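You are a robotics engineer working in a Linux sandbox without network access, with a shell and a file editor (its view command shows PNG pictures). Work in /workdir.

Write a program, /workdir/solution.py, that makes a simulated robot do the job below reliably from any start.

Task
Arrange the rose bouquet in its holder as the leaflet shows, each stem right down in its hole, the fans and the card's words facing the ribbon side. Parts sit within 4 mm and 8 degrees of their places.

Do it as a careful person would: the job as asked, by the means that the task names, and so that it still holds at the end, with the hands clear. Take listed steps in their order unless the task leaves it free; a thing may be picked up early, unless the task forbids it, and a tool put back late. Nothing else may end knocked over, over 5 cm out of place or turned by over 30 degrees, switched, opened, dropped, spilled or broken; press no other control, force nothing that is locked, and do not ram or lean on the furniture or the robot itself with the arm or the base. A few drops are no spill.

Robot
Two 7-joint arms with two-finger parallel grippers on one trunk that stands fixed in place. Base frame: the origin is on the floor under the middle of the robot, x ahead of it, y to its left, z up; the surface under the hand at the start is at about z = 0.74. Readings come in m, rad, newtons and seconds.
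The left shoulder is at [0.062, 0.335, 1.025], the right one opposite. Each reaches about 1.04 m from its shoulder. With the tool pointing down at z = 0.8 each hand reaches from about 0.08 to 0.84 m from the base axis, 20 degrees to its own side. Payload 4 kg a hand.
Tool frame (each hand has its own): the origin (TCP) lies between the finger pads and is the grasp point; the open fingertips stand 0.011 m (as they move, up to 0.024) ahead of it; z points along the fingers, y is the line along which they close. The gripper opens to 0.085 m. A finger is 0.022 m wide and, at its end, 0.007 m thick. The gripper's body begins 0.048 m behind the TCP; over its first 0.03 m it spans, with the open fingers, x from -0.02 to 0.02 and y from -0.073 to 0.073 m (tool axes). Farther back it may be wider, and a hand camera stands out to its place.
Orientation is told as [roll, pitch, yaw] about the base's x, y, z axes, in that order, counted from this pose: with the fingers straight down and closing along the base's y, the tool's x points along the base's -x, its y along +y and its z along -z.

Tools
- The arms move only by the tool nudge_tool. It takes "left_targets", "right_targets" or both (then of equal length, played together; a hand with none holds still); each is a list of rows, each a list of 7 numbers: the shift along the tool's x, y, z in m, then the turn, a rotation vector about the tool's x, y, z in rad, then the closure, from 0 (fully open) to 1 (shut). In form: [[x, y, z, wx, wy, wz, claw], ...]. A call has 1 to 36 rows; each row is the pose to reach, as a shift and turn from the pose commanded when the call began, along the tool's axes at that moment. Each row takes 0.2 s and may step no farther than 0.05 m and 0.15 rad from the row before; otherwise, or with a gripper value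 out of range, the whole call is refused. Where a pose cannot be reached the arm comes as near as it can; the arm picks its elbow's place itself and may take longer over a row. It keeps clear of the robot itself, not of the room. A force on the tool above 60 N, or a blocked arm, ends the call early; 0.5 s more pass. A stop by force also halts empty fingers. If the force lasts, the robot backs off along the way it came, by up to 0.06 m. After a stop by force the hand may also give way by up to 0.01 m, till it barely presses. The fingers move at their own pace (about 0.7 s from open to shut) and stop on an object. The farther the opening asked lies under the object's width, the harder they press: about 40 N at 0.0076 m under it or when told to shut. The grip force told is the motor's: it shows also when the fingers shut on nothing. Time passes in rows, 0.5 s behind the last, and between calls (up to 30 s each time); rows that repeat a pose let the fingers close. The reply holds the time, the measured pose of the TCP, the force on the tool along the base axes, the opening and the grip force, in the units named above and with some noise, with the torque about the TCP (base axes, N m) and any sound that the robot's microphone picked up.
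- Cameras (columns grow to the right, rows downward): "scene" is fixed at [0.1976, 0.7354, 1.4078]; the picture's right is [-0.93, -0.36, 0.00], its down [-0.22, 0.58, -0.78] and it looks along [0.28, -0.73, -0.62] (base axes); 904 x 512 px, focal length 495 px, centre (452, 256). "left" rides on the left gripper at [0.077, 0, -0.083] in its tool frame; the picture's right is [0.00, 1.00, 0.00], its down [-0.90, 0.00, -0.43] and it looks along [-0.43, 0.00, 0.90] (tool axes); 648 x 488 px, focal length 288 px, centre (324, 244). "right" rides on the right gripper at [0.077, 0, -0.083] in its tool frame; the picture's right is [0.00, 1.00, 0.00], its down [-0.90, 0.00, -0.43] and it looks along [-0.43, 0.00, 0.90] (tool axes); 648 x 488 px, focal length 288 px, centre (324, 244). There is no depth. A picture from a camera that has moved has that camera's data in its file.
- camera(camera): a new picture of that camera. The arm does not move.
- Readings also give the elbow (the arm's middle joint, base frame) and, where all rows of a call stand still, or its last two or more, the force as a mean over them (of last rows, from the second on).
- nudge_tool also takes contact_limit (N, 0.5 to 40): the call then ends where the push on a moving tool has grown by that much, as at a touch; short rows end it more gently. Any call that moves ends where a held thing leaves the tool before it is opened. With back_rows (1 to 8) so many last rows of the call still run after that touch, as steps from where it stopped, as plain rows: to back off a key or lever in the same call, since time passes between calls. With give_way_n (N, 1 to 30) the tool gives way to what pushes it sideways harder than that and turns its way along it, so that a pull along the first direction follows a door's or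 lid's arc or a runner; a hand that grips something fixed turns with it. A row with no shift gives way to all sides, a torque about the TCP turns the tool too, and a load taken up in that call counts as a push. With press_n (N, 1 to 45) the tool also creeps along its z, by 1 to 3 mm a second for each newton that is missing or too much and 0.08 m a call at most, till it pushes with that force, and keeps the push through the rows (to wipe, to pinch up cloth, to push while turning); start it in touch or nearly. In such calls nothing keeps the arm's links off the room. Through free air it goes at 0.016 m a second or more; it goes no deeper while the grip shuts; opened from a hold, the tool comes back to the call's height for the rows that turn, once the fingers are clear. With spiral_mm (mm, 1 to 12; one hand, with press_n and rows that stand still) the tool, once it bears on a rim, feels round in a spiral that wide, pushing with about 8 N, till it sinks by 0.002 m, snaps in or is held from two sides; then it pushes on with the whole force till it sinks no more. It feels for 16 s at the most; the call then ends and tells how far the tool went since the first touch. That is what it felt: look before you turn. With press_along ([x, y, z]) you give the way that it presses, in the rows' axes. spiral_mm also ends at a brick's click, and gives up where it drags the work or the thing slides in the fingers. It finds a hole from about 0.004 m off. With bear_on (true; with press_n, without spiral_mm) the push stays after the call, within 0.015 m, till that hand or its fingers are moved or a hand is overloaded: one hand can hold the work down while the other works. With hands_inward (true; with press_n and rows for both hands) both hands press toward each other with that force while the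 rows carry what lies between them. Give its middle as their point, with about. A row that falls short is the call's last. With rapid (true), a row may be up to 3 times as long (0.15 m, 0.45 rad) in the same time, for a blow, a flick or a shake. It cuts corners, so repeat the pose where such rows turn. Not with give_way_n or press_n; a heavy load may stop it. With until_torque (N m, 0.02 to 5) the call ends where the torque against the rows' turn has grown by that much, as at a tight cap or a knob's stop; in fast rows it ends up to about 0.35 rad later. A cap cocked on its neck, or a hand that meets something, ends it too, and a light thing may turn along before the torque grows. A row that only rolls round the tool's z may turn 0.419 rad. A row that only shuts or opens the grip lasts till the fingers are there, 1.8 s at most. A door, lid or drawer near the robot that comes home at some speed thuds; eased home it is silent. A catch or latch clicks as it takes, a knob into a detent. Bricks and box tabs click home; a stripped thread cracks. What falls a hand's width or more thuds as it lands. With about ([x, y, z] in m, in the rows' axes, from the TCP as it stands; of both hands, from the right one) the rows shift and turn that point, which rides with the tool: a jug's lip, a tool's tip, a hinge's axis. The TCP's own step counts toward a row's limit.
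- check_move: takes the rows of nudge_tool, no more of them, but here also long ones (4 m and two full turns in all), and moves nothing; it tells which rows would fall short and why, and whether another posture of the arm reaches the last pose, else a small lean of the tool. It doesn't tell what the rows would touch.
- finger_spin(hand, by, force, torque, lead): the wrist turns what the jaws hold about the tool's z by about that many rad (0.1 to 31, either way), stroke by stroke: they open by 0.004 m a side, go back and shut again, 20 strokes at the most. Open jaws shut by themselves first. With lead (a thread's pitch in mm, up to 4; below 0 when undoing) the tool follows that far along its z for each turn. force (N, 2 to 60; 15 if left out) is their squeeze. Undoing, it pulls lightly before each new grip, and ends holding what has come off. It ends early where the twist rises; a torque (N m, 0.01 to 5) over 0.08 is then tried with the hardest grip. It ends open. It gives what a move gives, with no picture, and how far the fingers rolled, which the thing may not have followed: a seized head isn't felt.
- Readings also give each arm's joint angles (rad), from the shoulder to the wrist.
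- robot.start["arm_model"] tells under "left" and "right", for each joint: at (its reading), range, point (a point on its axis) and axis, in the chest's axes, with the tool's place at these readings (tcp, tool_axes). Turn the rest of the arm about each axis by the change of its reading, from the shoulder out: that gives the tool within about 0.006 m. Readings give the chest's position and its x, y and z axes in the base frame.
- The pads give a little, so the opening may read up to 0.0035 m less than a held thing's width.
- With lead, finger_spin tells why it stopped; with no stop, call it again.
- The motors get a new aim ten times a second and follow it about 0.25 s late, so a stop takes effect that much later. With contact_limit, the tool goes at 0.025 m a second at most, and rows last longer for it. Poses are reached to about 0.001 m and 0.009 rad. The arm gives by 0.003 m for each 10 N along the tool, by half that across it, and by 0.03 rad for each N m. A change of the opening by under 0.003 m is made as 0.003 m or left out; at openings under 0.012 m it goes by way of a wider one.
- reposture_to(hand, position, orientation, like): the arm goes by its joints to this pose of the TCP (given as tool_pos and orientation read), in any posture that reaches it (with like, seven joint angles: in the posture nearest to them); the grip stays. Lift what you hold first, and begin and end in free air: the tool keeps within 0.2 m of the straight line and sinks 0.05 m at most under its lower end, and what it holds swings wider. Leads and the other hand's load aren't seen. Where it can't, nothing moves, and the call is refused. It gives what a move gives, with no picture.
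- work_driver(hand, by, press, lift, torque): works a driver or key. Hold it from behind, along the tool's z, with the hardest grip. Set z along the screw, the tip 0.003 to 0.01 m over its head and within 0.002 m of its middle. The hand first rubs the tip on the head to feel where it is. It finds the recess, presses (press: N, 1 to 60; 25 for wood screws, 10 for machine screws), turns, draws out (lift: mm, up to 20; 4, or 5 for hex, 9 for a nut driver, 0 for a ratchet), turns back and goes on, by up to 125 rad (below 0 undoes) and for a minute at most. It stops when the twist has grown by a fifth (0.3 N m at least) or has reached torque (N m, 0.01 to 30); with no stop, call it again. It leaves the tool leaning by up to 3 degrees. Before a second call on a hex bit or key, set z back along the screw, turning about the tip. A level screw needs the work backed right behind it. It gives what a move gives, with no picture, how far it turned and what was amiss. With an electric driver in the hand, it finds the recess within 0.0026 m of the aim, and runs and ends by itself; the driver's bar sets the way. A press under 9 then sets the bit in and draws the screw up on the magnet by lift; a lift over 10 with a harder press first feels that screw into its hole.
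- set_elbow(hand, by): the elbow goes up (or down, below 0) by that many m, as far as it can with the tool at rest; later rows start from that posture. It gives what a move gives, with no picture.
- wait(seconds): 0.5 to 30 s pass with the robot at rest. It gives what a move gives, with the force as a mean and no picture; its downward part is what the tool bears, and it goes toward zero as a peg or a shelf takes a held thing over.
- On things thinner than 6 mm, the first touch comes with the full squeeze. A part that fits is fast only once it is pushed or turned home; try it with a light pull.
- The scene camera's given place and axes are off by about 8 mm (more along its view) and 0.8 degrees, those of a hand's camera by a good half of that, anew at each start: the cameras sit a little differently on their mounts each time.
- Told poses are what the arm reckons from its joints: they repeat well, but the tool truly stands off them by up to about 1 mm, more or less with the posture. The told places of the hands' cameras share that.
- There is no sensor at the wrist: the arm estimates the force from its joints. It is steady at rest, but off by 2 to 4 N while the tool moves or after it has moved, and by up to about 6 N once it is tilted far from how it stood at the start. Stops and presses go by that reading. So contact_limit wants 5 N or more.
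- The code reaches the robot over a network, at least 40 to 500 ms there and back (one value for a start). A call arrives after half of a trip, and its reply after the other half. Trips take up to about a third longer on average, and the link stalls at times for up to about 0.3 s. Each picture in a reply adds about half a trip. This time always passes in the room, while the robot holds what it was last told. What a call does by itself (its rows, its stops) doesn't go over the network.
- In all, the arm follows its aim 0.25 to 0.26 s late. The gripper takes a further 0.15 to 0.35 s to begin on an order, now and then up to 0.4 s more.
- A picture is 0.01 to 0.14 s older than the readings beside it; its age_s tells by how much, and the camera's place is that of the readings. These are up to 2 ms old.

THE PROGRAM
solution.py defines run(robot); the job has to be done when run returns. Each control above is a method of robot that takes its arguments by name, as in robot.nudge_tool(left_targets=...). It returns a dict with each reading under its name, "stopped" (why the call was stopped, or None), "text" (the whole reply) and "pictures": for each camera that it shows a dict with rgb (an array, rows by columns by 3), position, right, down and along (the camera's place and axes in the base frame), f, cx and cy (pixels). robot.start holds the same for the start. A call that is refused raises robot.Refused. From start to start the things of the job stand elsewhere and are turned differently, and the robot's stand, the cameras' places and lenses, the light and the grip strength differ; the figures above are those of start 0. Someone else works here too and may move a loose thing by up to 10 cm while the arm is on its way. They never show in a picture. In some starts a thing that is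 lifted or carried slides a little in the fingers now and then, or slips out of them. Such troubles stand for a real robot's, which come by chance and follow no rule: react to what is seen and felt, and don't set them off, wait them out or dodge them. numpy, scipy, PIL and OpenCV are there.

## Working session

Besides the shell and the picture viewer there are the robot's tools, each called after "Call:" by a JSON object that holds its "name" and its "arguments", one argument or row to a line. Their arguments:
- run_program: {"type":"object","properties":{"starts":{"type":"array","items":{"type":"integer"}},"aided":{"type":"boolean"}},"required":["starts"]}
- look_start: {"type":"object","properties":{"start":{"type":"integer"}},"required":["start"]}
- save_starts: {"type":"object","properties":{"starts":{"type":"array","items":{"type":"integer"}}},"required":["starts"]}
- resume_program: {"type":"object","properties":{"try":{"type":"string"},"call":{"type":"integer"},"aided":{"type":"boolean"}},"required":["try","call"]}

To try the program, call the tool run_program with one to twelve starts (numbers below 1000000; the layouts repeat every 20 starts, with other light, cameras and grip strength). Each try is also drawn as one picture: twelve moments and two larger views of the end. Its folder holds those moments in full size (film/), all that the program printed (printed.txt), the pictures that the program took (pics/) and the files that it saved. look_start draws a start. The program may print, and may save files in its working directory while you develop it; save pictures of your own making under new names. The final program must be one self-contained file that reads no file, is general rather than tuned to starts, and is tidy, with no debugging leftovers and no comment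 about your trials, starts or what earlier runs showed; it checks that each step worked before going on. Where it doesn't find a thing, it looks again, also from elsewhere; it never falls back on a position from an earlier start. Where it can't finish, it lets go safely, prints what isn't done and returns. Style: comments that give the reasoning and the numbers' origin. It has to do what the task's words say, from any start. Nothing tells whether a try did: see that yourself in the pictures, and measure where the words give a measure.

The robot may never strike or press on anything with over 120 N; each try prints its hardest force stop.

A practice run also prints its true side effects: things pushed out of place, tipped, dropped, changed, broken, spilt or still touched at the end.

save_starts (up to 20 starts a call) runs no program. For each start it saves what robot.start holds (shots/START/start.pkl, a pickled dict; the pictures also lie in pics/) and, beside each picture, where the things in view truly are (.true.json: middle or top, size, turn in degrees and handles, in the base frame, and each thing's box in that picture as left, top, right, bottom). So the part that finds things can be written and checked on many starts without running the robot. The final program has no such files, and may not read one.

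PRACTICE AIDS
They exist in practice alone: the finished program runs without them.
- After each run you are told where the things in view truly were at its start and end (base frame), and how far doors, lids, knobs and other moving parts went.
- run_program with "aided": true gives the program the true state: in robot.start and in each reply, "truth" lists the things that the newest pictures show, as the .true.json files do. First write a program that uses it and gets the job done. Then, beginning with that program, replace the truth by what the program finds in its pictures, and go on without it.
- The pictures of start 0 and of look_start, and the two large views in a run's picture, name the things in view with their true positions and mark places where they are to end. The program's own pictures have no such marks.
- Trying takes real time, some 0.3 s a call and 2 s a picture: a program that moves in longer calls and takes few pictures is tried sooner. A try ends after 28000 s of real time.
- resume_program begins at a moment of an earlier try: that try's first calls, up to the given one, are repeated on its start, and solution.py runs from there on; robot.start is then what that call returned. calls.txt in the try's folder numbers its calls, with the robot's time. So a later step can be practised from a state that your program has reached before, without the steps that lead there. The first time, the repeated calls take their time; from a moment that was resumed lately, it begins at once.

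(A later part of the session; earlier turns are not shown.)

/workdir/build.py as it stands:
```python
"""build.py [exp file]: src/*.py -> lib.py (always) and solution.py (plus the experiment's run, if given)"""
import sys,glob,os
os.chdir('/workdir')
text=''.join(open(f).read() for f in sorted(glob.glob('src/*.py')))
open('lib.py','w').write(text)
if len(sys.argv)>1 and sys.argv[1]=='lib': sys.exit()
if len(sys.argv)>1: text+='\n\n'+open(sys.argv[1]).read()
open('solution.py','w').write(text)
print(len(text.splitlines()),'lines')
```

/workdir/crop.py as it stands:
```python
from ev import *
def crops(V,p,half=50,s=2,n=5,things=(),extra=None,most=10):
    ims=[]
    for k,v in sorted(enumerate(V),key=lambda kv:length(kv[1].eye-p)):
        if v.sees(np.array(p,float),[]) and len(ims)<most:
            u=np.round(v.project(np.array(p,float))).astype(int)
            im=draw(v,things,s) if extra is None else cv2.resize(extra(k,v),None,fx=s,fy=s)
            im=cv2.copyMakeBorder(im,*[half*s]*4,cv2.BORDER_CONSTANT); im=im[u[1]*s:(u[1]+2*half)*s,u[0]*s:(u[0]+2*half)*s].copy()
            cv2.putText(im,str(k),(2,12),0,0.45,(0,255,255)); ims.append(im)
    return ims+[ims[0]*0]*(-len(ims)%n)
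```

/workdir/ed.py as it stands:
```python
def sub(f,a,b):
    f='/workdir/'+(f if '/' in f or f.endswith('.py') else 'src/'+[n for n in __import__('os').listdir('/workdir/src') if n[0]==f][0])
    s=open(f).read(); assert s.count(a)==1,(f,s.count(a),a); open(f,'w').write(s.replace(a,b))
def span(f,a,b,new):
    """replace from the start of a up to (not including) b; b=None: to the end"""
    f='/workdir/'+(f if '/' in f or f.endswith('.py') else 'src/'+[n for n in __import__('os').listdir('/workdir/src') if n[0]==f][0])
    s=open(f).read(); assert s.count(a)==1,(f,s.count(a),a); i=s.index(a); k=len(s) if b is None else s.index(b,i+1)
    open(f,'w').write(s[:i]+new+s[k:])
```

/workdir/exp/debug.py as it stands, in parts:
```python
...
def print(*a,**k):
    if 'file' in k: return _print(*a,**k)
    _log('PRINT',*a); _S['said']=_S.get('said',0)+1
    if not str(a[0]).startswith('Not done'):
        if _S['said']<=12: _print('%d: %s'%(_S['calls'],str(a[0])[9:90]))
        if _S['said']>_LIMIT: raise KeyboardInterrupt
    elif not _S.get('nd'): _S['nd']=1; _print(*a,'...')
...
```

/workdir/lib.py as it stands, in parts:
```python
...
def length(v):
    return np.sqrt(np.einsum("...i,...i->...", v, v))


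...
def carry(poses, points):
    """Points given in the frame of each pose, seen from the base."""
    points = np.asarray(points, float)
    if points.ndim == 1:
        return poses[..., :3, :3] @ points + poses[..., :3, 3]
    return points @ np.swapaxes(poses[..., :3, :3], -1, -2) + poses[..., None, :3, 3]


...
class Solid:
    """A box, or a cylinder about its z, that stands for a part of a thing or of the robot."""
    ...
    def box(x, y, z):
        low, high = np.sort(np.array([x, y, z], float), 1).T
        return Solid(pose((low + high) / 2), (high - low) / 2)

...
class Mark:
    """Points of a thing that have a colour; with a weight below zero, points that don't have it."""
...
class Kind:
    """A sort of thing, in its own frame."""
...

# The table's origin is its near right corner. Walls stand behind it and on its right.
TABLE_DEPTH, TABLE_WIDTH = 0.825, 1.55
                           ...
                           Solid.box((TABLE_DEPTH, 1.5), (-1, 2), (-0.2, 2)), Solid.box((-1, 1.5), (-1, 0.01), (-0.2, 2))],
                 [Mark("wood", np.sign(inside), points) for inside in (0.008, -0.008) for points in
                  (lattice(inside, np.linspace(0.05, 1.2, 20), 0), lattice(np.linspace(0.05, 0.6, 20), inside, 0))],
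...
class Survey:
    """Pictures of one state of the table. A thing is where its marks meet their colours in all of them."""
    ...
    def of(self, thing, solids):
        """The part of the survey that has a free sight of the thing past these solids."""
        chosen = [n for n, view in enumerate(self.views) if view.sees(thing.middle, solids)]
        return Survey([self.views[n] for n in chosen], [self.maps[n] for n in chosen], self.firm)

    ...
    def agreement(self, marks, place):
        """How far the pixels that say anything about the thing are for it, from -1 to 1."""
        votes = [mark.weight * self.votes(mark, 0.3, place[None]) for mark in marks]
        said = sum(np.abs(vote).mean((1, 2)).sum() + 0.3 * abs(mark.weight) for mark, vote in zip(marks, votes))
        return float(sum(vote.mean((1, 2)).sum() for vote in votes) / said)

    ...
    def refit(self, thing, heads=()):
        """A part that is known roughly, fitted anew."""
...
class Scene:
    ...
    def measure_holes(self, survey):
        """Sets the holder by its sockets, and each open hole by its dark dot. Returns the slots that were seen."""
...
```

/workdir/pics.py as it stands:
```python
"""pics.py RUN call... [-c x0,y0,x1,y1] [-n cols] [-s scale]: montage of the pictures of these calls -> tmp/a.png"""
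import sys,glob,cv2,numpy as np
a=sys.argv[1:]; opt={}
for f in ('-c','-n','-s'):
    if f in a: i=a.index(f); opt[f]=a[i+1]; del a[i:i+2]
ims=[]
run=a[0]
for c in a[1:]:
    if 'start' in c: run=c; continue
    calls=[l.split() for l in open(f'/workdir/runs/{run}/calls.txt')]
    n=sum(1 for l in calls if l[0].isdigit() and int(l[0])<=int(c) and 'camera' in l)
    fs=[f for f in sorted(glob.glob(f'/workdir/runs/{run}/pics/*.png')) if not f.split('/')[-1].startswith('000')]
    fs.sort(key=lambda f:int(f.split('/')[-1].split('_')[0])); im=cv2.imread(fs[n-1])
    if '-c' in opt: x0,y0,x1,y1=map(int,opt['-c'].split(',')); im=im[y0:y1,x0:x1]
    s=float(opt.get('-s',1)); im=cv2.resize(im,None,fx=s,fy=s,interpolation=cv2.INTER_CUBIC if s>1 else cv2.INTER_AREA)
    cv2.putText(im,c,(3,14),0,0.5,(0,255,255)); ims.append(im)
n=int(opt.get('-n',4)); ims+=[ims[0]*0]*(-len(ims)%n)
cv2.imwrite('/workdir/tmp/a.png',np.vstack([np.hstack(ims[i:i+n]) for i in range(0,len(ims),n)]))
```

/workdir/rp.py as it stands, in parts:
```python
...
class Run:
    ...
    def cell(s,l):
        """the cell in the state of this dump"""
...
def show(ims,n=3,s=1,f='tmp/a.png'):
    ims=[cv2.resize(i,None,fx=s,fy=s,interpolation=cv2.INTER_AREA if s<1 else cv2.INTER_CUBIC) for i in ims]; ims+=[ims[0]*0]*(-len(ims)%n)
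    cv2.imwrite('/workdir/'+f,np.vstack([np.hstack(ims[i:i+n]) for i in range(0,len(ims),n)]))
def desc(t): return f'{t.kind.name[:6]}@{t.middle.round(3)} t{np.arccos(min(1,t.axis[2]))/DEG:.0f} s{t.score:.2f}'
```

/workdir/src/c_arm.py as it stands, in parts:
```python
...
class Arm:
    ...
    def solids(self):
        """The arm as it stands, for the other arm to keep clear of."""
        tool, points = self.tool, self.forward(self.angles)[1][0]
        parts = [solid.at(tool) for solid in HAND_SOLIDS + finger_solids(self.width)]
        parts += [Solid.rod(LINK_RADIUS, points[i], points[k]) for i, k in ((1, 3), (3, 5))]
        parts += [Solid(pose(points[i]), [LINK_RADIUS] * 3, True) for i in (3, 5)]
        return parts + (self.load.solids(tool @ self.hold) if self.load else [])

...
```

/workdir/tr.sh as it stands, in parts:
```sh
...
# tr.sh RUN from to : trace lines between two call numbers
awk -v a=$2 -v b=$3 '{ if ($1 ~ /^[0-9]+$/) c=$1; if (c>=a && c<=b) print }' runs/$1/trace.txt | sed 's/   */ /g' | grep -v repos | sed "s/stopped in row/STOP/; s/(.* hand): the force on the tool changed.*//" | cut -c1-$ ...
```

```bash
cd /workdir; grep -n " 392 \| 393 \| 467 \| 468 " runs/022_start108/trace.txt | cut -c1-250; sed -n '390,396p;465,470p' runs/022_start108/calls.txt | cut -c1-200; python3 pics.py 022_start108 391 466 -n 2 -s 1; grep -h "blocked" runs/02[12]*/trace.txt | cut -c1-150 | head -20
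```

```text
231: 392  637.5      r nudge 6.0 [ 0.4577 -0.5639  0.784 ] F [-0.1 -1.1  1.8] w51.7 g0 stopped in row 14 (right hand): the arm was blocked; the commanded pos
286: 467  777.9      r nudge 6.0 [ 0.5151 -0.2578  0.8695] F [-3.1  0.   2.1] w51.7 g1 stopped in row 13 (right hand): the force on the tool changed by as mu
390 632.1 s nudge_tool
391 632.1 s camera
392 637.5 s nudge_tool
393 638.7 s nudge_tool
394 640.7 s nudge_tool
395 643.9 s check_move
396 646.2 s nudge_tool
465 774.6 s nudge_tool
466 774.7 s camera
467 777.9 s nudge_tool
468 779.1 s nudge_tool
469 781.3 s nudge_tool
470 781.6 s check_move
 392  637.5      r nudge 6.0 [ 0.4577 -0.5639  0.784 ] F [-0.1 -1.1  1.8] w51.7 g0 stopped in row 14 (right hand): the arm was blocked; the commanded 
```

View /workdir/tmp/a.png

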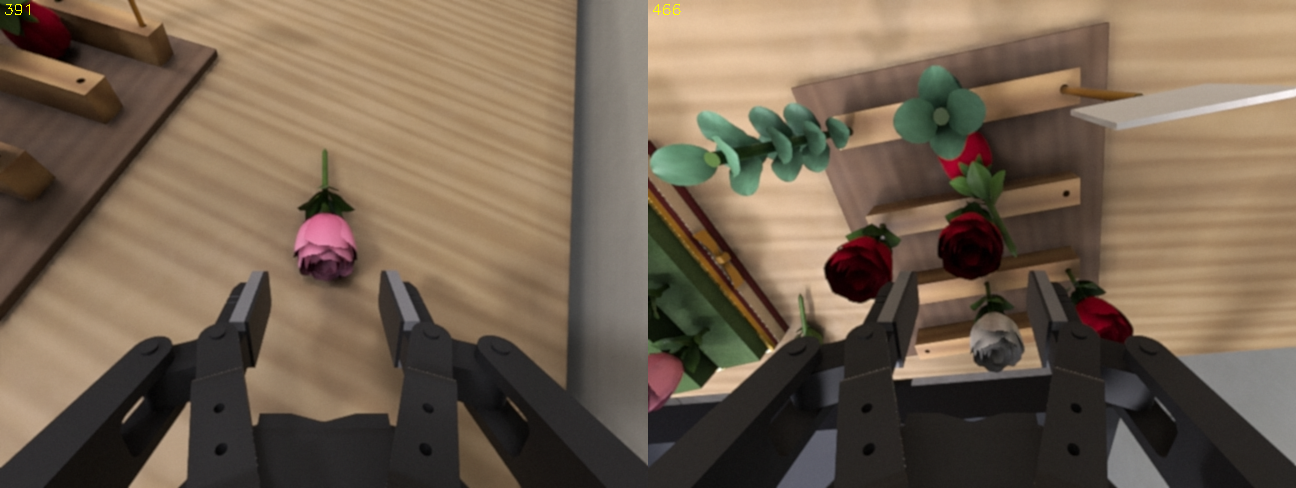

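```bash
cd /workdir; python3 - <<'EOF'
from ed import *
span('d',"# The table's origin is","                 [Mark(\"wood\", np.sign",'''# The table's origin is its near right corner. Walls stand behind it and on its right; from a hand's
# height up they are taken as 30 mm nearer, for the sake of the arm's bulging joints.
TABLE_DEPTH, TABLE_WIDTH = 0.825, 1.55
WALLS = [wall for nearer, up in ((0, -0.2), (0.03, 0.11)) for wall in
         (Solid.box((TABLE_DEPTH - nearer, 1.5), (-1, 2), (up, 2)), Solid.box((-1, 1.5), (-1, 0.01 + nearer), (up, 2)))]
TABLE_TOP = Kind("table", [Solid.box((0, TABLE_DEPTH), (0, TABLE_WIDTH), (-0.2, 0))] + WALLS,
''')
EOF
python3 build.py lib; grep -n "not to be seen in its place" runs/022*/trace.txt | grep PRINT | cut -c1-170;  python3 - <<'EOF'
from crop import *
cases=[(108,1051),(108,1591),(108,1967),(120,1045),(109,1991),(109,3642)]
ims=[];R={}
for k,c in cases:
    if k not in R: R={k:Run(f'022_start{k}')}
    r=R[k]; l=r.get('holder',c); cell=r.cell(l); sc=cell.scene; V=r.of(l); S=Survey(V); seen=sc.measure_holes(S)
    for sl in sc.slots:
        if sl.part and sl.depth:
            own=S.of(sl.part,sc.solids(sl.part))
            if not own.views: continue
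            fit=own.refit(sl.part)
            if fit.score<0.15:
                tr=min(r.truth,key=lambda t:length(t['centre']-carry(sl.part.place,sl.kind.size/2*Z))-1e-5*t['n'])
                print(k,c,sl.name,len(own.views),desc(fit),[round(own.agreement([m],sl.part.place),2) for m in sl.kind.marks[:4]],[round(Survey([v]).agreement(sl.kind.marks[:1],sl.part.place),2) for v in V],tr['name'],tr['centre']-carry(sl.part.place,sl.kind.size/2*Z),tr.get('tilt'))
                ims+=crops(V,sl.part.middle,100,1,3,things=[sl.part],most=3); break
show(ims,6,1.3)
EOF
```

```text
runs/022_start108/trace.txt:637:1051 1791.8  PRINT Setback: the eucalyptus sprig in hole 5 of the back row is not to be seen in its place
runs/022_start108/trace.txt:768:1591 2403.9  PRINT Setback: the eucalyptus sprig in hole 5 of the back row is not to be seen in its place
runs/022_start108/trace.txt:953:1967 3003.3  PRINT Setback: the fan in socket 1 is not to be seen in its place
runs/022_start109/trace.txt:2243:3642 6602.3  PRINT Setback: the eucalyptus sprig in hole 5 of the back row is not to be seen in its place
runs/022_start120/trace.txt:604:1045 1860.8  PRINT Setback: the eucalyptus sprig in hole 1 of the back row is not to be seen in its place
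108 1051 eucalyptus sprig in hole 5 of the back row 2 eucaly@[0.542 0.117 0.904] t0 s0.01 [0.01, 0.87, -0.57, -0.77] [0.16, -0.16, -0.01] eucalyptus sprig [-0.0137 -0.036   0.024 ] 94
108 1591 eucalyptus sprig in hole 5 of the back row 2 eucaly@[0.543 0.118 0.904] t0 s-0.06 [-0.06, 0.86, -0.66, -0.8] [0.16, -0.27, 0.0] eucalyptus sprig [-0.0153 -0.0366  0.024 ] 94
108 1967 fan in socket 1 1 fan@[0.383 0.125 0.91 ] t0 s0.00 [0.0, -0.0] [0.0, -0.05, 0.59, 0.39] eucalyptus sprig [-0.0176 -0.0423 -0.0019] 3
120 1045 eucalyptus sprig in hole 1 of the back row 3 eucaly@[ 0.536 -0.036  0.904] t0 s-0.23 [-0.23, 0.39, -0.56, -0.49] [-0.65, 0.44, -0.39] short rose [-0.0429  0.0036 -0.025 ] 3
109 3642 eucalyptus sprig in hole 5 of the back row 3 eucaly@[0.575 0.198 0.904] t0 s-0.40 [-0.4, 0.15, -0.81, -0.29] [-0.51, -0.29, -0.26] short rose [-0.042  -0.0021 -0.025 ] 2
```

View /workdir/tmp/a.png

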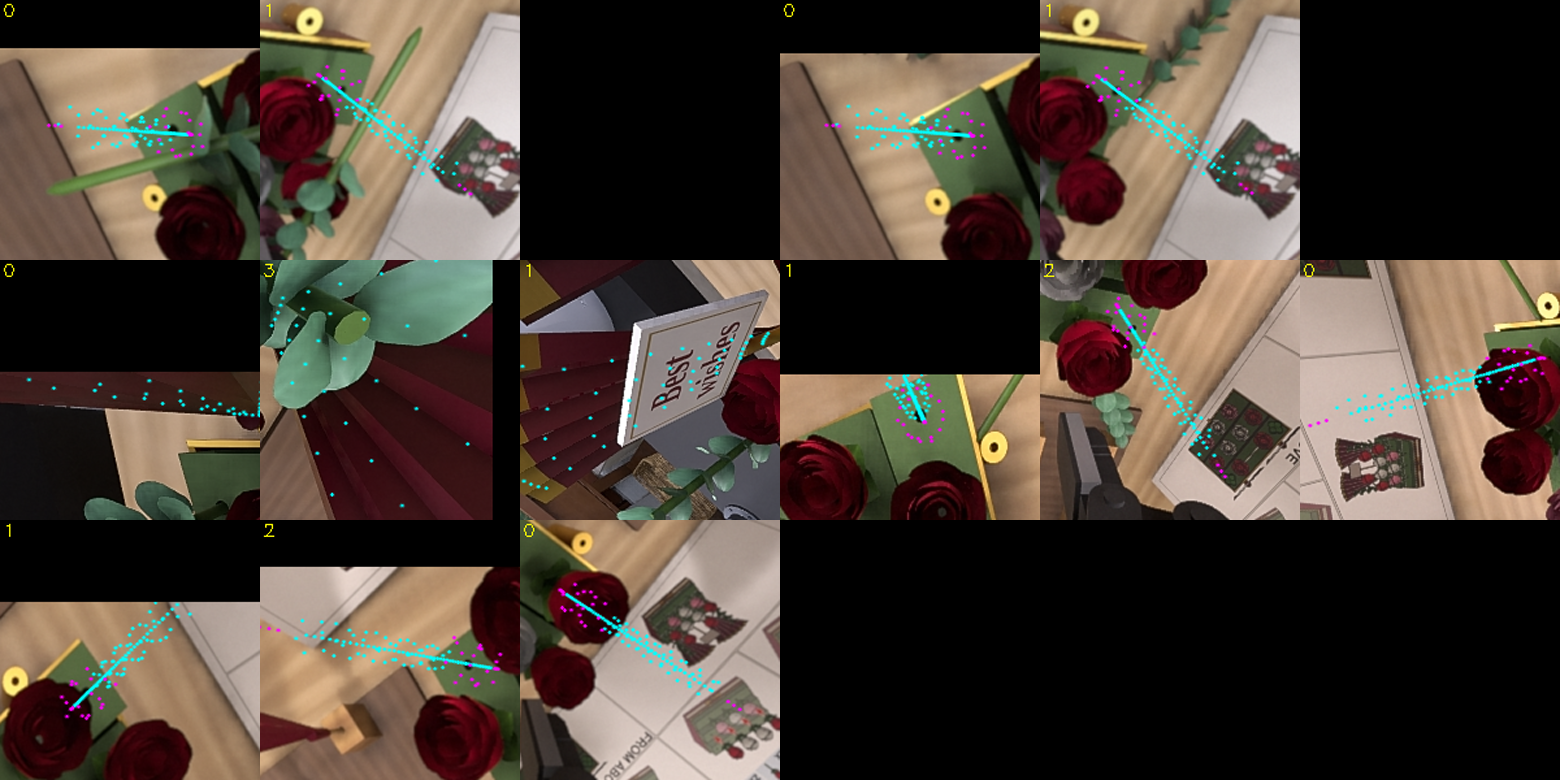

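```bash
cd /workdir; for r in runs/02[12]*; do echo "== $r"; awk '/> pick eucal/{p=1} /> choose|> inspect|> look_closely|> survey/{p=0} p' $r/trace.txt | sed 's/   */ /g' | grep -v "repos\|find_held\|follow\|> gauge" | sed "s/stopped in row/STOP/; s/(.* hand): the force on the tool changed.*//" | cut -c1-150 > tmp/e_$(basename $r).txt; wc -l tmp/e_$(basename $r).txt; done; cat tmp/e_022_start108.txt tmp/e_022_start120.txt
```

```text
== runs/021_start100
0 tmp/e_021_start100.txt
== runs/021_start101
172 tmp/e_021_start101.txt
== runs/021_start102
0 tmp/e_021_start102.txt
== runs/021_start103
12 tmp/e_021_start103.txt
== runs/021_start104
54 tmp/e_021_start104.txt
== runs/021_start105
0 tmp/e_021_start105.txt
== runs/022_start106
32 tmp/e_022_start106.txt
== runs/022_start107
323 tmp/e_022_start107.txt
== runs/022_start108
83 tmp/e_022_start108.txt
== runs/022_start109
1865 tmp/e_022_start109.txt
== runs/022_start120
125 tmp/e_022_start120.txt
== runs/022_start122
52 tmp/e_022_start122.txt
 952 1619.1 > pick eucalyptus sprig [ 0.5867 -0.2532 0.8963]
 953 1622.2 r nudge [ 0.5474 -0.2163 1.0139] F [-0.1 -0.2 1.3] w39.2 g0 
 957 1628.0 < still_there True 1.00 eucal@[ 0.586 -0.253 0.827] t0 s0.90 err[-0.5 -1.2 -0. ] tt2 [0.0s]
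 958 1631.5 r nudge 6.0 [ 0.5862 -0.2537 0.908 ] F [-0.4 -1.6 2.1] w39.2 g0 
 959 1633.6 r nudge 6.0 [ 0.5867 -0.2529 0.8964] F [-0.6 -0.5 0.9] w39.2 g0 
 961 1636.2 r nudge [ 0.5868 -0.2528 0.8968] F [-0.6 -0.6 1.4] w30.8 g27 
 974 1659.2 < gauge_stem tip [ 1.4 -0.7 0.8] tilt [-2.1 0.2] eucal@[ 0.446 -0.208 0.949] t2 s0.00 err[-0.4 0. 1.3] tt2 [0.7s]
 974 1659.2 > seat eucalyptus sprig in hole 1 of the back row goal [0.3639 0.0872 0.794 ]
 980 1673.3 r nudge 6.0 [0.3621 0.0835 0.9839] F [-1.4 0.4 2. ] w30.8 g27 
 981 1674.3 r nudge 6.0 [0.3611 0.0839 0.9848] F [-0.9 0.4 1.3] w30.8 g27 
 983 1679.2 r nudge 6.0 [0.3622 0.0837 0.9658] F [-1.3 0.5 1.9] w30.8 g26 
 984 1683.4 r nudge 7.0 [0.3618 0.0844 0.9407] F [-0.9 0.4 3.3] w30.8 g26 STOP 18 
 985 1684.3 > let_go off [-0.2 -0. -0.2] mm
 986 1685.7 r nudge [0.3613 0.0838 0.9412] F [-0.7 0.9 0.6] w35.3 g0 
1005 1708.9 > pick eucalyptus sprig [ 0.5761 -0.1746 0.8959]
1006 1711.2 r nudge [ 0.5871 -0.154 1.022 ] F [-0.6 -0.1 -1.7] w39.2 g0 
1010 1714.8 < still_there True 0.99 eucal@[ 0.578 -0.175 0.827] t1 s0.89 err[-1.6 -0.5 -0. ] tt3 [0.0s]
1011 1718.1 r nudge 6.0 [ 0.5732 -0.175 0.9073] F [-0.9 -0.5 3.5] w39.2 g0 
1012 1720.3 r nudge 6.0 [ 0.5765 -0.1752 0.8961] F [-1.1 -0.2 2.9] w39.2 g0 
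1014 1722.8 r nudge [ 0.577 -0.1752 0.8978] F [-0.3 0.9 4.4] w26.8 g27 
1015 1726.6 r nudge [ 0.5767 -0.175 0.9661] F [-0.2 0.1 1.2] w22.9 g27 
1027 1745.6 < gauge_stem tip [ 0.2 -3.8 -3.4] tilt [-3.6 1.2] eucal@[ 0.453 -0.21 0.941] t18 s0.00 err[0.3 0.6 1.3] tt18 [0.9s]
1027 1745.6 > seat eucalyptus sprig in hole 5 of the back row goal [0.5418 0.1168 0.794 ]
1033 1759.4 r nudge 6.0 [0.5318 0.1081 0.9878] F [-0.2 -1. 2.9] w21.6 g27 
1034 1760.4 r nudge 6.0 [0.5325 0.1082 0.9874] F [-0.4 -0.4 2.5] w21.6 g27 
1036 1765.3 r nudge 6.0 [0.5323 0.1095 0.9713] F [0.6 0.1 6.2] w21.6 g27 
1037 1768.0 r nudge 7.0 [0.5326 0.1097 0.9632] F [-1. 0.1 6.1] w21.2 g27 STOP 11 
1038 1772.3 r nudge 12.0 [0.533 0.1103 0.9565] F [-1.2 -0.4 7.8] w21.2 g26 STOP 19 
1039 1773.3 > let_go off [ 0.9 1.4 13.8] mm
1040 1775.9 r nudge [0.5335 0.1098 0.9628] F [-0.7 -0.3 5.2] w35.3 g1 
1539 2310.0 > pick eucalyptus sprig [0.5277 0.011 0.8933]
1540 2312.4 r nudge [0.5256 0.0221 1.0533] F [ 0. -0.7 1.3] w38.9 g0 
1548 2324.0 < still_there True 0.84 eucal@[0.529 0.08 0.897] t96 s0.82 err[ 1.2 -1.2 -0. ] tt94 [0.1s]
1549 2327.5 r nudge 6.0 [ 0.5275 -0.0006 0.8952] F [ 4.2 -1.5 1.1] w38.9 g0 
1550 2329.7 r nudge 6.0 [0.5271 0.0107 0.8933] F [ 4.1 -2.3 0.9] w38.9 g0 
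1552 2332.2 r nudge [0.5272 0.0106 0.8934] F [ 4.1 -2.5 0.9] w24.5 g27 
1567 2358.8 < gauge_stem tip [-2.4 1.9 -0.9] tilt [ 2.6 -0.6] eucal@[ 0.459 -0.211 0.946] t12 s0.00 err[0.4 0.1 1. ] tt13 [1.9s]
1567 2358.8 > seat eucalyptus sprig in hole 5 of the back row goal [0.5433 0.1175 0.794 ]
1573 2372.3 r nudge 6.0 [0.5435 0.1175 0.9855] F [0. 0.6 2.5] w23.9 g27 
1574 2373.2 r nudge 6.0 [0.544 0.1185 0.9862] F [0.4 0.1 1.8] w23.9 g27 
1576 2378.4 r nudge 6.0 [0.5441 0.1189 0.9679] F [0.8 0.5 3.7] w23.9 g27 
1577 2381.0 r nudge 7.0 [0.5448 0.1193 0.9605] F [ 0.5 -0.4 3.9] w23.9 g27 STOP 10 
1578 2385.1 r nudge 12.0 [0.5446 0.1187 0.9544] F [ 0.6 -0.2 7.7] w23.9 g27 STOP 17 
1579 2386.0 > let_go off [ 0.5 -0.3 13.1] mm
1580 2388.1 r nudge [0.545 0.118 0.9586] F [ 0.8 -0.4 5.5] w35.3 g0 
1666 2489.8 > pick eucalyptus sprig [0.622 0.1833 0.7645]
1667 2492.5 l nudge [0.6039 0.1344 0.9206] F [-0.1 -0.3 1.1] w39.2 g0 
1673 2498.0 < still_there True 0.98 eucal@[0.607 0.141 0.754] t94 s0.92 err[-0.2 -0.4 -1.5] tt92 [0.1s]
1674 2501.5 l nudge 6.0 [0.6213 0.1788 0.7753] F [ 2.2 -0.3 2.3] w39.2 g0 
1675 2503.8 l nudge 6.0 [0.623 0.182 0.7671] F [ 0.8 -1. 2.4] w39.6 g0 STOP 8 
1677 2506.4 l nudge [0.6229 0.182 0.7684] F [-0.3 -1. 2.4] w25.9 g27 
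1678 2510.1 > lay_down 
1681 2520.2 l nudge 6.0 [0.4573 0.6074 0.7887] F [0.6 0.6 1.1] w24.5 g26 
1682 2523.4 l nudge 6.0 [0.4572 0.6081 0.7691] F [ 0.8 -1. 2.3] w24.5 g28 
1682 2523.4 > let_go off [-0.7 0.1 -1.8] mm
1683 2525.0 l nudge [0.4573 0.6082 0.7692] F [ 1. -1.3 1.3] w34.7 g0 
1684 2528.0 < lay_down eucal@[0.492 0.579 0.757] t92 s1.00 [2.6s]
1706 2558.0 > pick eucalyptus sprig [0.5132 0.5495 0.7731]
1707 2561.8 l nudge [0.4811 0.5992 0.9197] F [ 0.9 0.1 -0.7] w15.7 g0 
1713 2568.9 < still_there True 0.99 eucal@[0.482 0.576 0.754] t93 s0.90 err[-1.5 0.9 -1.3] tt92 [0.1s]
1714 2572.4 l nudge 6.0 [0.5165 0.5536 0.7841] F [ 0.7 -0.9 0.3] w15.7 g0 
1715 2574.6 l nudge 6.0 [0.5135 0.5484 0.7728] F [ 2.7 -0.3 0.9] w15.7 g0 
1717 2577.1 l nudge [0.5137 0.5488 0.7729] F [ 0.2 -1.9 -0.2] w4.9 g24 
1718 2580.8 > lay_down 
1721 2586.2 l nudge 6.0 [0.4945 0.585 0.7966] F [ 1.6 -0.3 1.6] w4.9 g24 
1722 2589.4 l nudge 6.0 [0.4953 0.5853 0.7767] F [1. 0.9 2. ] w4.9 g24 
1722 2589.4 > let_go off [ 0.6 0.2 -1.9] mm
1723 2591.0 l nudge [0.4953 0.5853 0.7767] F [1. 0.9 2. ] w12.8 g0 
1724 2593.9 < lay_down eucal@[0.462 0.609 0.757] t92 s1.00 err[-21.9 33.7 1.6] tt92 [1.3s]
1736 2607.8 > pick eucalyptus sprig [0.4173 0.6537 0.7618]
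1737 2611.2 l nudge [0.4497 0.6293 0.9202] F [0.5 0.8 0.6] w38.9 g0 
1741 2613.7 < still_there True 0.91 eucal@[0.466 0.613 0.754] t93 s0.91 err[-1. -0.2 -0.9] tt92 [0.1s]
1742 2617.0 l nudge 6.0 [0.4128 0.6578 0.7723] F [-0.2 0.3 1.9] w38.9 g0 
1743 2619.2 l nudge 6.0 [0.4162 0.6546 0.7654] F [0.3 0.5 1.5] w38.9 g0 STOP 8 
1745 2621.7 l nudge [0.4162 0.6548 0.7666] F [ 1.2 -0.3 1.4] w24.5 g27 
1758 2644.3 < gauge_stem tip [-5.1 7.6 -1.8] tilt [ 0.7 -3.6] eucal@[0.536 0.264 1.007] t60 s0.00 err[-1.9 -1.6 1.9] tt59 [1.7s]
1758 2644.3 > seat eucalyptus sprig in hole 5 of the back row goal [0.5415 0.1168 0.794 ]
1766 2663.5 l nudge 6.0 [0.535 0.1039 0.9816] F [1.8 1.1 3.2] w23.6 g26 
1767 2664.5 l nudge 6.0 [0.5346 0.1042 0.9819] F [2.6 0.9 2.1] w23.6 g27 
1769 2669.4 l nudge 6.0 [0.5347 0.1056 0.9624] F [1.5 1.2 2.3] w23.6 g27 
1770 2673.3 l nudge 7.0 [0.5339 0.1044 0.9386] F [1.2 0.4 4.3] w23.6 g27 STOP 17 
1771 2674.3 > let_go off [-0.7 -0.3 1.8] mm
1772 2675.8 l nudge [0.5337 0.1043 0.9402] F [1.2 0.5 3.8] w35.3 g0 
 906 1607.9 > pick eucalyptus sprig [ 0.5817 -0.2707 0.896 ]
 907 1611.3 r nudge [ 0.5951 -0.2886 1.0213] F [-0.9 0.2 -1.7] w38.9 g0 
 911 1615.1 < still_there True 0.99 eucal@[ 0.581 -0.275 0.827] t4 s0.88 err[-1. 1.1 -0.1] tt5 [0.0s]
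 912 1618.7 r nudge 6.0 [ 0.5817 -0.2696 0.9075] F [-0.6 0.5 -0.4] w38.9 g0 
 913 1620.9 r nudge 6.0 [ 0.5817 -0.2716 0.8961] F [-0.4 0.5 -0.2] w38.9 g0 
 915 1623.5 r nudge [ 0.5816 -0.2716 0.8964] F [-0.2 0.2 0.1] w31.6 g21 
 928 1646.6 < gauge_stem tip [ 0.8 0.9 -0.4] tilt [-2. -0.4] eucal@[ 0.406 -0.199 0.974] t2 s0.00 err[0.5 0.5 0.8] tt2 [0.9s]
 928 1646.6 > seat eucalyptus sprig in hole 5 of the back row goal [ 0.3564 -0.029 0.794 ]
 934 1660.8 r nudge 6.0 [ 0.3534 -0.0314 0.9858] F [-1.1 0.6 1.5] w31.6 g21 
 935 1661.8 r nudge 6.0 [ 0.354 -0.0325 0.9856] F [-1.3 0.4 0.3] w31.6 g21 
 937 1667.0 r nudge 6.0 [ 0.3533 -0.0328 0.9662] F [-1.2 2. 0.4] w31.6 g21 
 938 1671.4 r nudge 7.0 [ 0.3539 -0.0314 0.9397] F [-0.9 1.5 1.1] w31.6 g21 STOP 19 
 939 1672.4 > let_go off [ 0.5 0.5 -2.1] mm
 940 1673.8 r nudge [ 0.3539 -0.0317 0.9406] F [-1. 1.5 -0.1] w34.8 g0 
 953 1691.2 > pick eucalyptus sprig [ 0.5584 -0.1542 0.7914]
 954 1694.1 r nudge [ 0.537 -0.1458 0.9201] F [-0.1 1.4 -1.8] w15.9 g0 
 958 1698.9 < still_there True 0.99 eucal@[ 0.589 -0.175 0.765] t101 s0.92 err[-0.4 0.2 -0.7] tt101 [0.0s]
 959 1702.5 r nudge 6.0 [ 0.5617 -0.1538 0.8031] F [-0.9 0.9 0.7] w15.9 g0 
 960 1704.7 r nudge 6.0 [ 0.5583 -0.1541 0.7911] F [-1.2 1.4 0.8] w15.9 g0 
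 962 1707.3 r nudge [ 0.5584 -0.1541 0.7914] F [-1. 1.5 0.7] w4.9 g18 
 963 1710.9 > lay_down 
 966 1720.3 r nudge 6.0 [ 0.451 -0.6461 0.7971] F [-0.1 0.9 -0.1] w4.9 g18 
 967 1723.5 r nudge 6.0 [ 0.4518 -0.647 0.7762] F [ 0. 1.3 -0.2] w4.9 g18 
 967 1723.5 > let_go off [ 0.1 -0.2 -2.4] mm
 968 1725.2 r nudge [ 0.4518 -0.647 0.7762] F [ 0. 1.3 -0.1] w12.7 g0 
 969 1728.2 < lay_down eucal@[ 0.462 -0.608 0.757] t92 s1.00 [2.0s]
 994 1766.0 > pick eucalyptus sprig [ 0.4807 -0.5454 0.7639]
 995 1768.5 r nudge [ 0.4761 -0.5881 0.9191] F [-0.8 1.5 -0.6] w38.9 g0 
1001 1775.6 < still_there True 0.94 eucal@[ 0.463 -0.606 0.756] t92 s0.91 err[1.2 1.6 0.6] tt92 [0.0s]
1002 1779.2 r nudge 6.0 [ 0.4836 -0.5393 0.7739] F [0. 2. 0.1] w38.9 g0 
1003 1781.4 r nudge 6.0 [ 0.4812 -0.5444 0.7661] F [1.4 3.3 4.8] w39.2 g1 
1005 1784.0 r nudge [ 0.4827 -0.5455 0.7669] F [2.8 1.6 5.4] w25.7 g20 
1018 1806.6 < gauge_stem tip [ 9.9 -4.7 -2. ] tilt [-2.4 1.5] eucal@[ 0.366 -0.235 0.979] t58 s0.00 err[ 1.4 -1.2 -0.2] tt58 [1.1s]
1018 1806.6 > seat eucalyptus sprig in hole 1 of the back row goal [ 0.5362 -0.0355 0.794 ]
1026 1825.4 r nudge 6.0 [ 0.5422 -0.049 0.9818] F [-2.6 0.7 -0.9] w23.5 g21 
1027 1826.4 r nudge 6.0 [ 0.542 -0.0487 0.9826] F [-2.3 1.1 -1.3] w23.5 g20 
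1029 1831.4 r nudge 6.0 [ 0.5431 -0.0482 0.9642] F [-2.4 -0.3 2.8] w23.5 g21 
1030 1833.7 r nudge 7.0 [ 0.5424 -0.0478 0.9577] F [-2.7 -0.3 2.7] w23.5 g21 STOP 8 
1031 1837.3 r nudge 12.0 [ 0.5431 -0.0478 0.9515] F [-2.3 -0.6 6.1] w23.5 g20 STOP 15 
1032 1838.3 > let_go off [ 0.5 0.9 14. ] mm
1033 1840.5 r nudge [ 0.5425 -0.048 0.9531] F [-2.7 -1.4 -2.5] w35.1 g0 
1122 1947.1 > pick eucalyptus sprig [ 0.5788 -0.1511 0.7864]
1123 1950.0 r nudge [ 0.5494 -0.1037 0.9488] F [-0.5 1.7 -0.7] w39.2 g0 
1129 1957.3 < still_there True 0.98 eucal@[ 0.558 -0.125 0.786] t108 s0.93 err[ 1.4 -2.2 -0.2] tt109 [0.0s]
1130 1960.7 r nudge 6.0 [ 0.5835 -0.1522 0.7971] F [-0.5 1.1 0.3] w39.2 g0 
1131 1962.9 r nudge 6.0 [ 0.5788 -0.151 0.7863] F [-0.7 1.8 -0.8] w39.2 g0 
1133 1965.7 r nudge [ 0.5798 -0.1506 0.7869] F [ 1.6 1.8 -0.6] w20.0 g21 
1134 1969.3 > lay_down 
1137 1979.7 r nudge 6.0 [ 0.4691 -0.5772 0.7866] F [-0.4 0.9 1. ] w20.0 g20 
1138 1982.7 r nudge 6.0 [ 0.47 -0.5777 0.7668] F [-0.6 1.3 -0.2] w20.0 g20 
1138 1982.7 > let_go off [ 0.5 -0.4 -2. ] mm
1139 1984.5 r nudge [ 0.4699 -0.5777 0.7669] F [-0.8 1.3 -0.1] w35.6 g0 
1140 1987.3 < lay_down eucal@[ 0.462 -0.608 0.757] t92 s1.00 [2.3s]
1164 2021.6 > pick eucalyptus sprig [ 0.4466 -0.6485 0.7751]
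1165 2025.2 r nudge [ 0.4765 -0.5892 0.9207] F [-1.2 0.9 -0.9] w16.5 g0 
1169 2027.9 < still_there True 1.00 eucal@[ 0.456 -0.609 0.755] t93 s0.92 err[ 1. 0.5 -0.2] tt92 [0.1s]
1170 2031.5 r nudge 6.0 [ 0.4474 -0.648 0.7863] F [0.3 1. 0.2] w16.5 g0 
1171 2033.7 r nudge 6.0 [ 0.4477 -0.6486 0.7757] F [-0.6 1.3 0.4] w16.5 g0 
1173 2036.3 r nudge [ 0.4477 -0.6487 0.7759] F [-0.6 1.3 0.4] w4.9 g18 
1174 2040.1 > lay_down 
1177 2045.1 r nudge 6.0 [ 0.4846 -0.6173 0.7966] F [1.3 2. 1.6] w4.9 g18 
1178 2048.3 r nudge 6.0 [ 0.4853 -0.6177 0.7769] F [0.1 1.7 0.6] w4.9 g18 
1178 2048.3 > let_go off [ 0.3 -0.2 -1.7] mm
1179 2049.9 r nudge [ 0.4855 -0.6177 0.777 ] F [0. 2.8 0.5] w12.7 g0 
1180 2052.9 < lay_down eucal@[ 0.492 -0.578 0.757] t92 s1.00 err[36.7 32.3 1.6] tt92 [1.2s]
1192 2065.2 > pick eucalyptus sprig [ 0.4969 -0.5723 0.7659]
1193 2068.8 r nudge [ 0.4344 -0.594 0.9108] F [-0.3 0.9 -1. ] w38.9 g0 
1197 2072.1 < still_there True 1.00 eucal@[ 0.495 -0.579 0.755] t93 s0.92 err[0.8 0.5 0. ] tt92 [0.1s]
1198 2075.5 r nudge 6.0 [ 0.4983 -0.5716 0.7782] F [0.2 1.6 0.7] w38.9 g0 
1199 2077.7 r nudge 6.0 [ 0.4965 -0.5726 0.7656] F [-0.2 0.4 -0.3] w38.9 g0 
1201 2080.5 r nudge [ 0.4965 -0.5726 0.7658] F [-0.2 0.4 -0.1] w22.7 g21 
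1202 2084.3 > lay_down 
1205 2089.9 r nudge 6.0 [ 0.5195 -0.5417 0.7875] F [0.2 0.3 0.2] w22.7 g21 
1206 2093.1 r nudge 6.0 [ 0.5197 -0.5417 0.7683] F [0.7 1.6 0.1] w22.7 g21 
1206 2093.1 > let_go off [ 0.2 0. -1.4] mm
1207 2094.7 r nudge [ 0.5192 -0.5416 0.768 ] F [ 0.4 1.7 -0.3] w35.1 g0 
1208 2097.5 < lay_down eucal@[ 0.522 -0.548 0.757] t92 s1.00 err[27.7 31.3 1.6] tt92 [1.3s]
1220 2112.0 > pick eucalyptus sprig [ 0.517 -0.5406 0.7656]
1221 2115.4 r nudge [ 0.5338 -0.5273 0.9202] F [ 0.7 1.1 -0.4] w39.2 g0 
1225 2121.0 < still_there True 0.99 eucal@[ 0.518 -0.547 0.755] t93 s0.90 err[-0.7 1.8 -0.2] tt92 [0.1s]
1226 2124.6 r nudge 6.0 [ 0.5178 -0.539 0.777 ] F [-0.7 1.5 0. ] w39.2 g0 
1227 2126.8 r nudge 6.0 [ 0.5165 -0.5412 0.7663] F [ 0. 1.2 -0.1] w39.2 g0 
1229 2130.0 r nudge [ 0.5166 -0.5412 0.7665] F [-0.1 1.1 -0.1] w18.4 g20 
1230 2133.8 > lay_down 
1233 2138.7 r nudge 6.0 [ 0.5189 -0.5418 0.7882] F [-0.2 1.5 1.1] w18.4 g20 
1234 2141.9 r nudge 6.0 [ 0.5199 -0.5414 0.767 ] F [-0.4 1.1 -0.5] w18.4 g20 
1234 2141.9 > let_go off [ 0.4 0.3 -2.7] mm
1235 2143.5 r nudge [ 0.52 -0.5413 0.7671] F [-0.5 1. -0.6] w35.1 g0 
1236 2146.3 < lay_down eucal@[ 0.522 -0.548 0.757] t92 s1.00 err[2.7 1.3 1.6] tt92 [1.4s]
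1248 2160.7 > pick eucalyptus sprig [ 0.5369 -0.5343 0.7655]
1249 2164.1 r nudge [ 0.5325 -0.5275 0.9202] F [ 0.4 0.9 -0.3] w39.2 g0 
1253 2169.7 < still_there True 0.98 eucal@[ 0.539 -0.541 0.755] t93 s0.91 err[ 0.1 1.5 -0.5] tt92 [0.1s]
1254 2173.1 r nudge 6.0 [ 0.5375 -0.533 0.7773] F [-0.4 1.9 0.5] w39.2 g0 
1255 2175.3 r nudge 6.0 [ 0.5365 -0.5345 0.7659] F [ 0.2 1.3 -0.2] w39.2 g0 
1257 2177.9 r nudge [ 0.5365 -0.5345 0.766 ] F [0. 1.3 0.4] w28.4 g21 
1258 2181.7 > lay_down 
1261 2186.6 r nudge 6.0 [ 0.5195 -0.5416 0.7874] F [0.5 0.9 1.1] w28.4 g20 
1262 2189.6 r nudge 6.0 [ 0.5197 -0.5417 0.7676] F [0. 1.2 0.9] w28.4 g20 
1262 2189.6 > let_go off [ 0.2 0. -2.1] mm
1263 2191.2 r nudge [ 0.5198 -0.5417 0.7677] F [0.1 0.8 0.6] w34.8 g0 
1264 2194.2 < lay_down eucal@[ 0.522 -0.548 0.757] t92 s1.00 err[2.7 1.3 1.6] tt92 [1.2s]
1276 2210.0 > pick eucalyptus sprig [ 0.5034 -0.4854 0.7623]
1277 2212.6 r nudge [ 0.5029 -0.4947 0.9115] F [ 0.2 0.8 -1.2] w38.9 g0 
1281 2217.2 < still_there True 0.98 eucal@[ 0.52 -0.548 0.755] t92 s0.90 err[0.3 0.7 0.4] tt92 [0.1s]
1282 2220.6 r nudge 6.0 [ 0.5014 -0.4781 0.7714] F [-0.7 1.8 1.3] w38.9 g0 
1283 2222.8 r nudge 6.0 [ 0.5031 -0.4841 0.7646] F [0.3 5. 5.4] w39.2 g1 
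1285 2225.6 r nudge [ 0.5013 -0.4857 0.7652] F [-0.8 4.1 7.7] w24.8 g20 
1301 2254.0 < gauge_stem tip [ 4.6 -5.6 -1.5] tilt [0. 2.5] eucal@[ 0.339 -0.268 0.967] t50 s0.00 err[ 1.4 -0.6 -0.6] tt50 [1.5s]
1301 2254.0 > seat eucalyptus sprig in hole 1 of the back row goal [ 0.5358 -0.035 0.794 ]
1309 2271.7 r nudge 6.0 [ 0.5431 -0.0468 0.9823] F [-0.5 -0.4 -0.3] w24.0 g21 
1310 2272.7 r nudge 6.0 [ 0.5432 -0.0476 0.9832] F [-0.9 0.1 -1.4] w24.0 g21 
1312 2276.7 r nudge 6.0 [ 0.5435 -0.0473 0.9713] F [-1.2 0.9 0.1] w24.0 g21 STOP 12 
1315 2282.8 r nudge 6.0 [ 0.5462 -0.0479 0.9681] F [-1.5 0.3 1.7] w24.0 g21 STOP 15 
1318 2289.4 r nudge 6.0 [ 0.5451 -0.0451 0.9662] F [-1.7 0.6 2.2] w24.0 g21 STOP 17 
1321 2295.3 r nudge 6.0 [ 0.5426 -0.0448 0.9717] F [-2. 0.4 0.4] w24.0 g21 STOP 12 
1324 2301.2 r nudge 6.0 [ 0.5414 -0.0474 0.9694] F [-1.8 0.4 1.1] w24.0 g21 STOP 14 
1327 2307.4 r nudge 6.0 [ 0.5423 -0.0493 0.9691] F [-1.2 0.1 1. ] w24.0 g21 STOP 15 
1330 2312.8 r nudge 6.0 [ 0.5447 -0.0491 0.9724] F [-1.4 -0.1 1.8] w24.0 g21 STOP 11 
1333 2318.1 r nudge 6.0 [ 0.5479 -0.0471 0.9719] F [-0.9 -0.7 0.5] w24.0 g22 STOP 11 
1336 2323.9 r nudge 6.0 [ 0.545 -0.0432 0.9695] F [-1.3 -0.3 0.8] w24.0 g20 STOP 14 
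1339 2329.7 r nudge 6.0 [ 0.54 -0.0445 0.9711] F [-2. 0.2 0.1] w24.0 g21 STOP 12 
1342 2336.1 r nudge 6.0 [ 0.539 -0.05 0.9631] F [-1.2 1.2 0.1] w24.0 g21 
1343 2340.4 r nudge 7.0 [ 0.539 -0.0493 0.9382] F [-2.2 0.1 0.2] w24.0 g21 STOP 18 
1344 2341.4 > let_go off [-4.2 -2.3 0.3] mm
1345 2343.0 r nudge [ 0.5393 -0.0495 0.9387] F [-1.2 0.1 -0.5] w34.8 g0 
```

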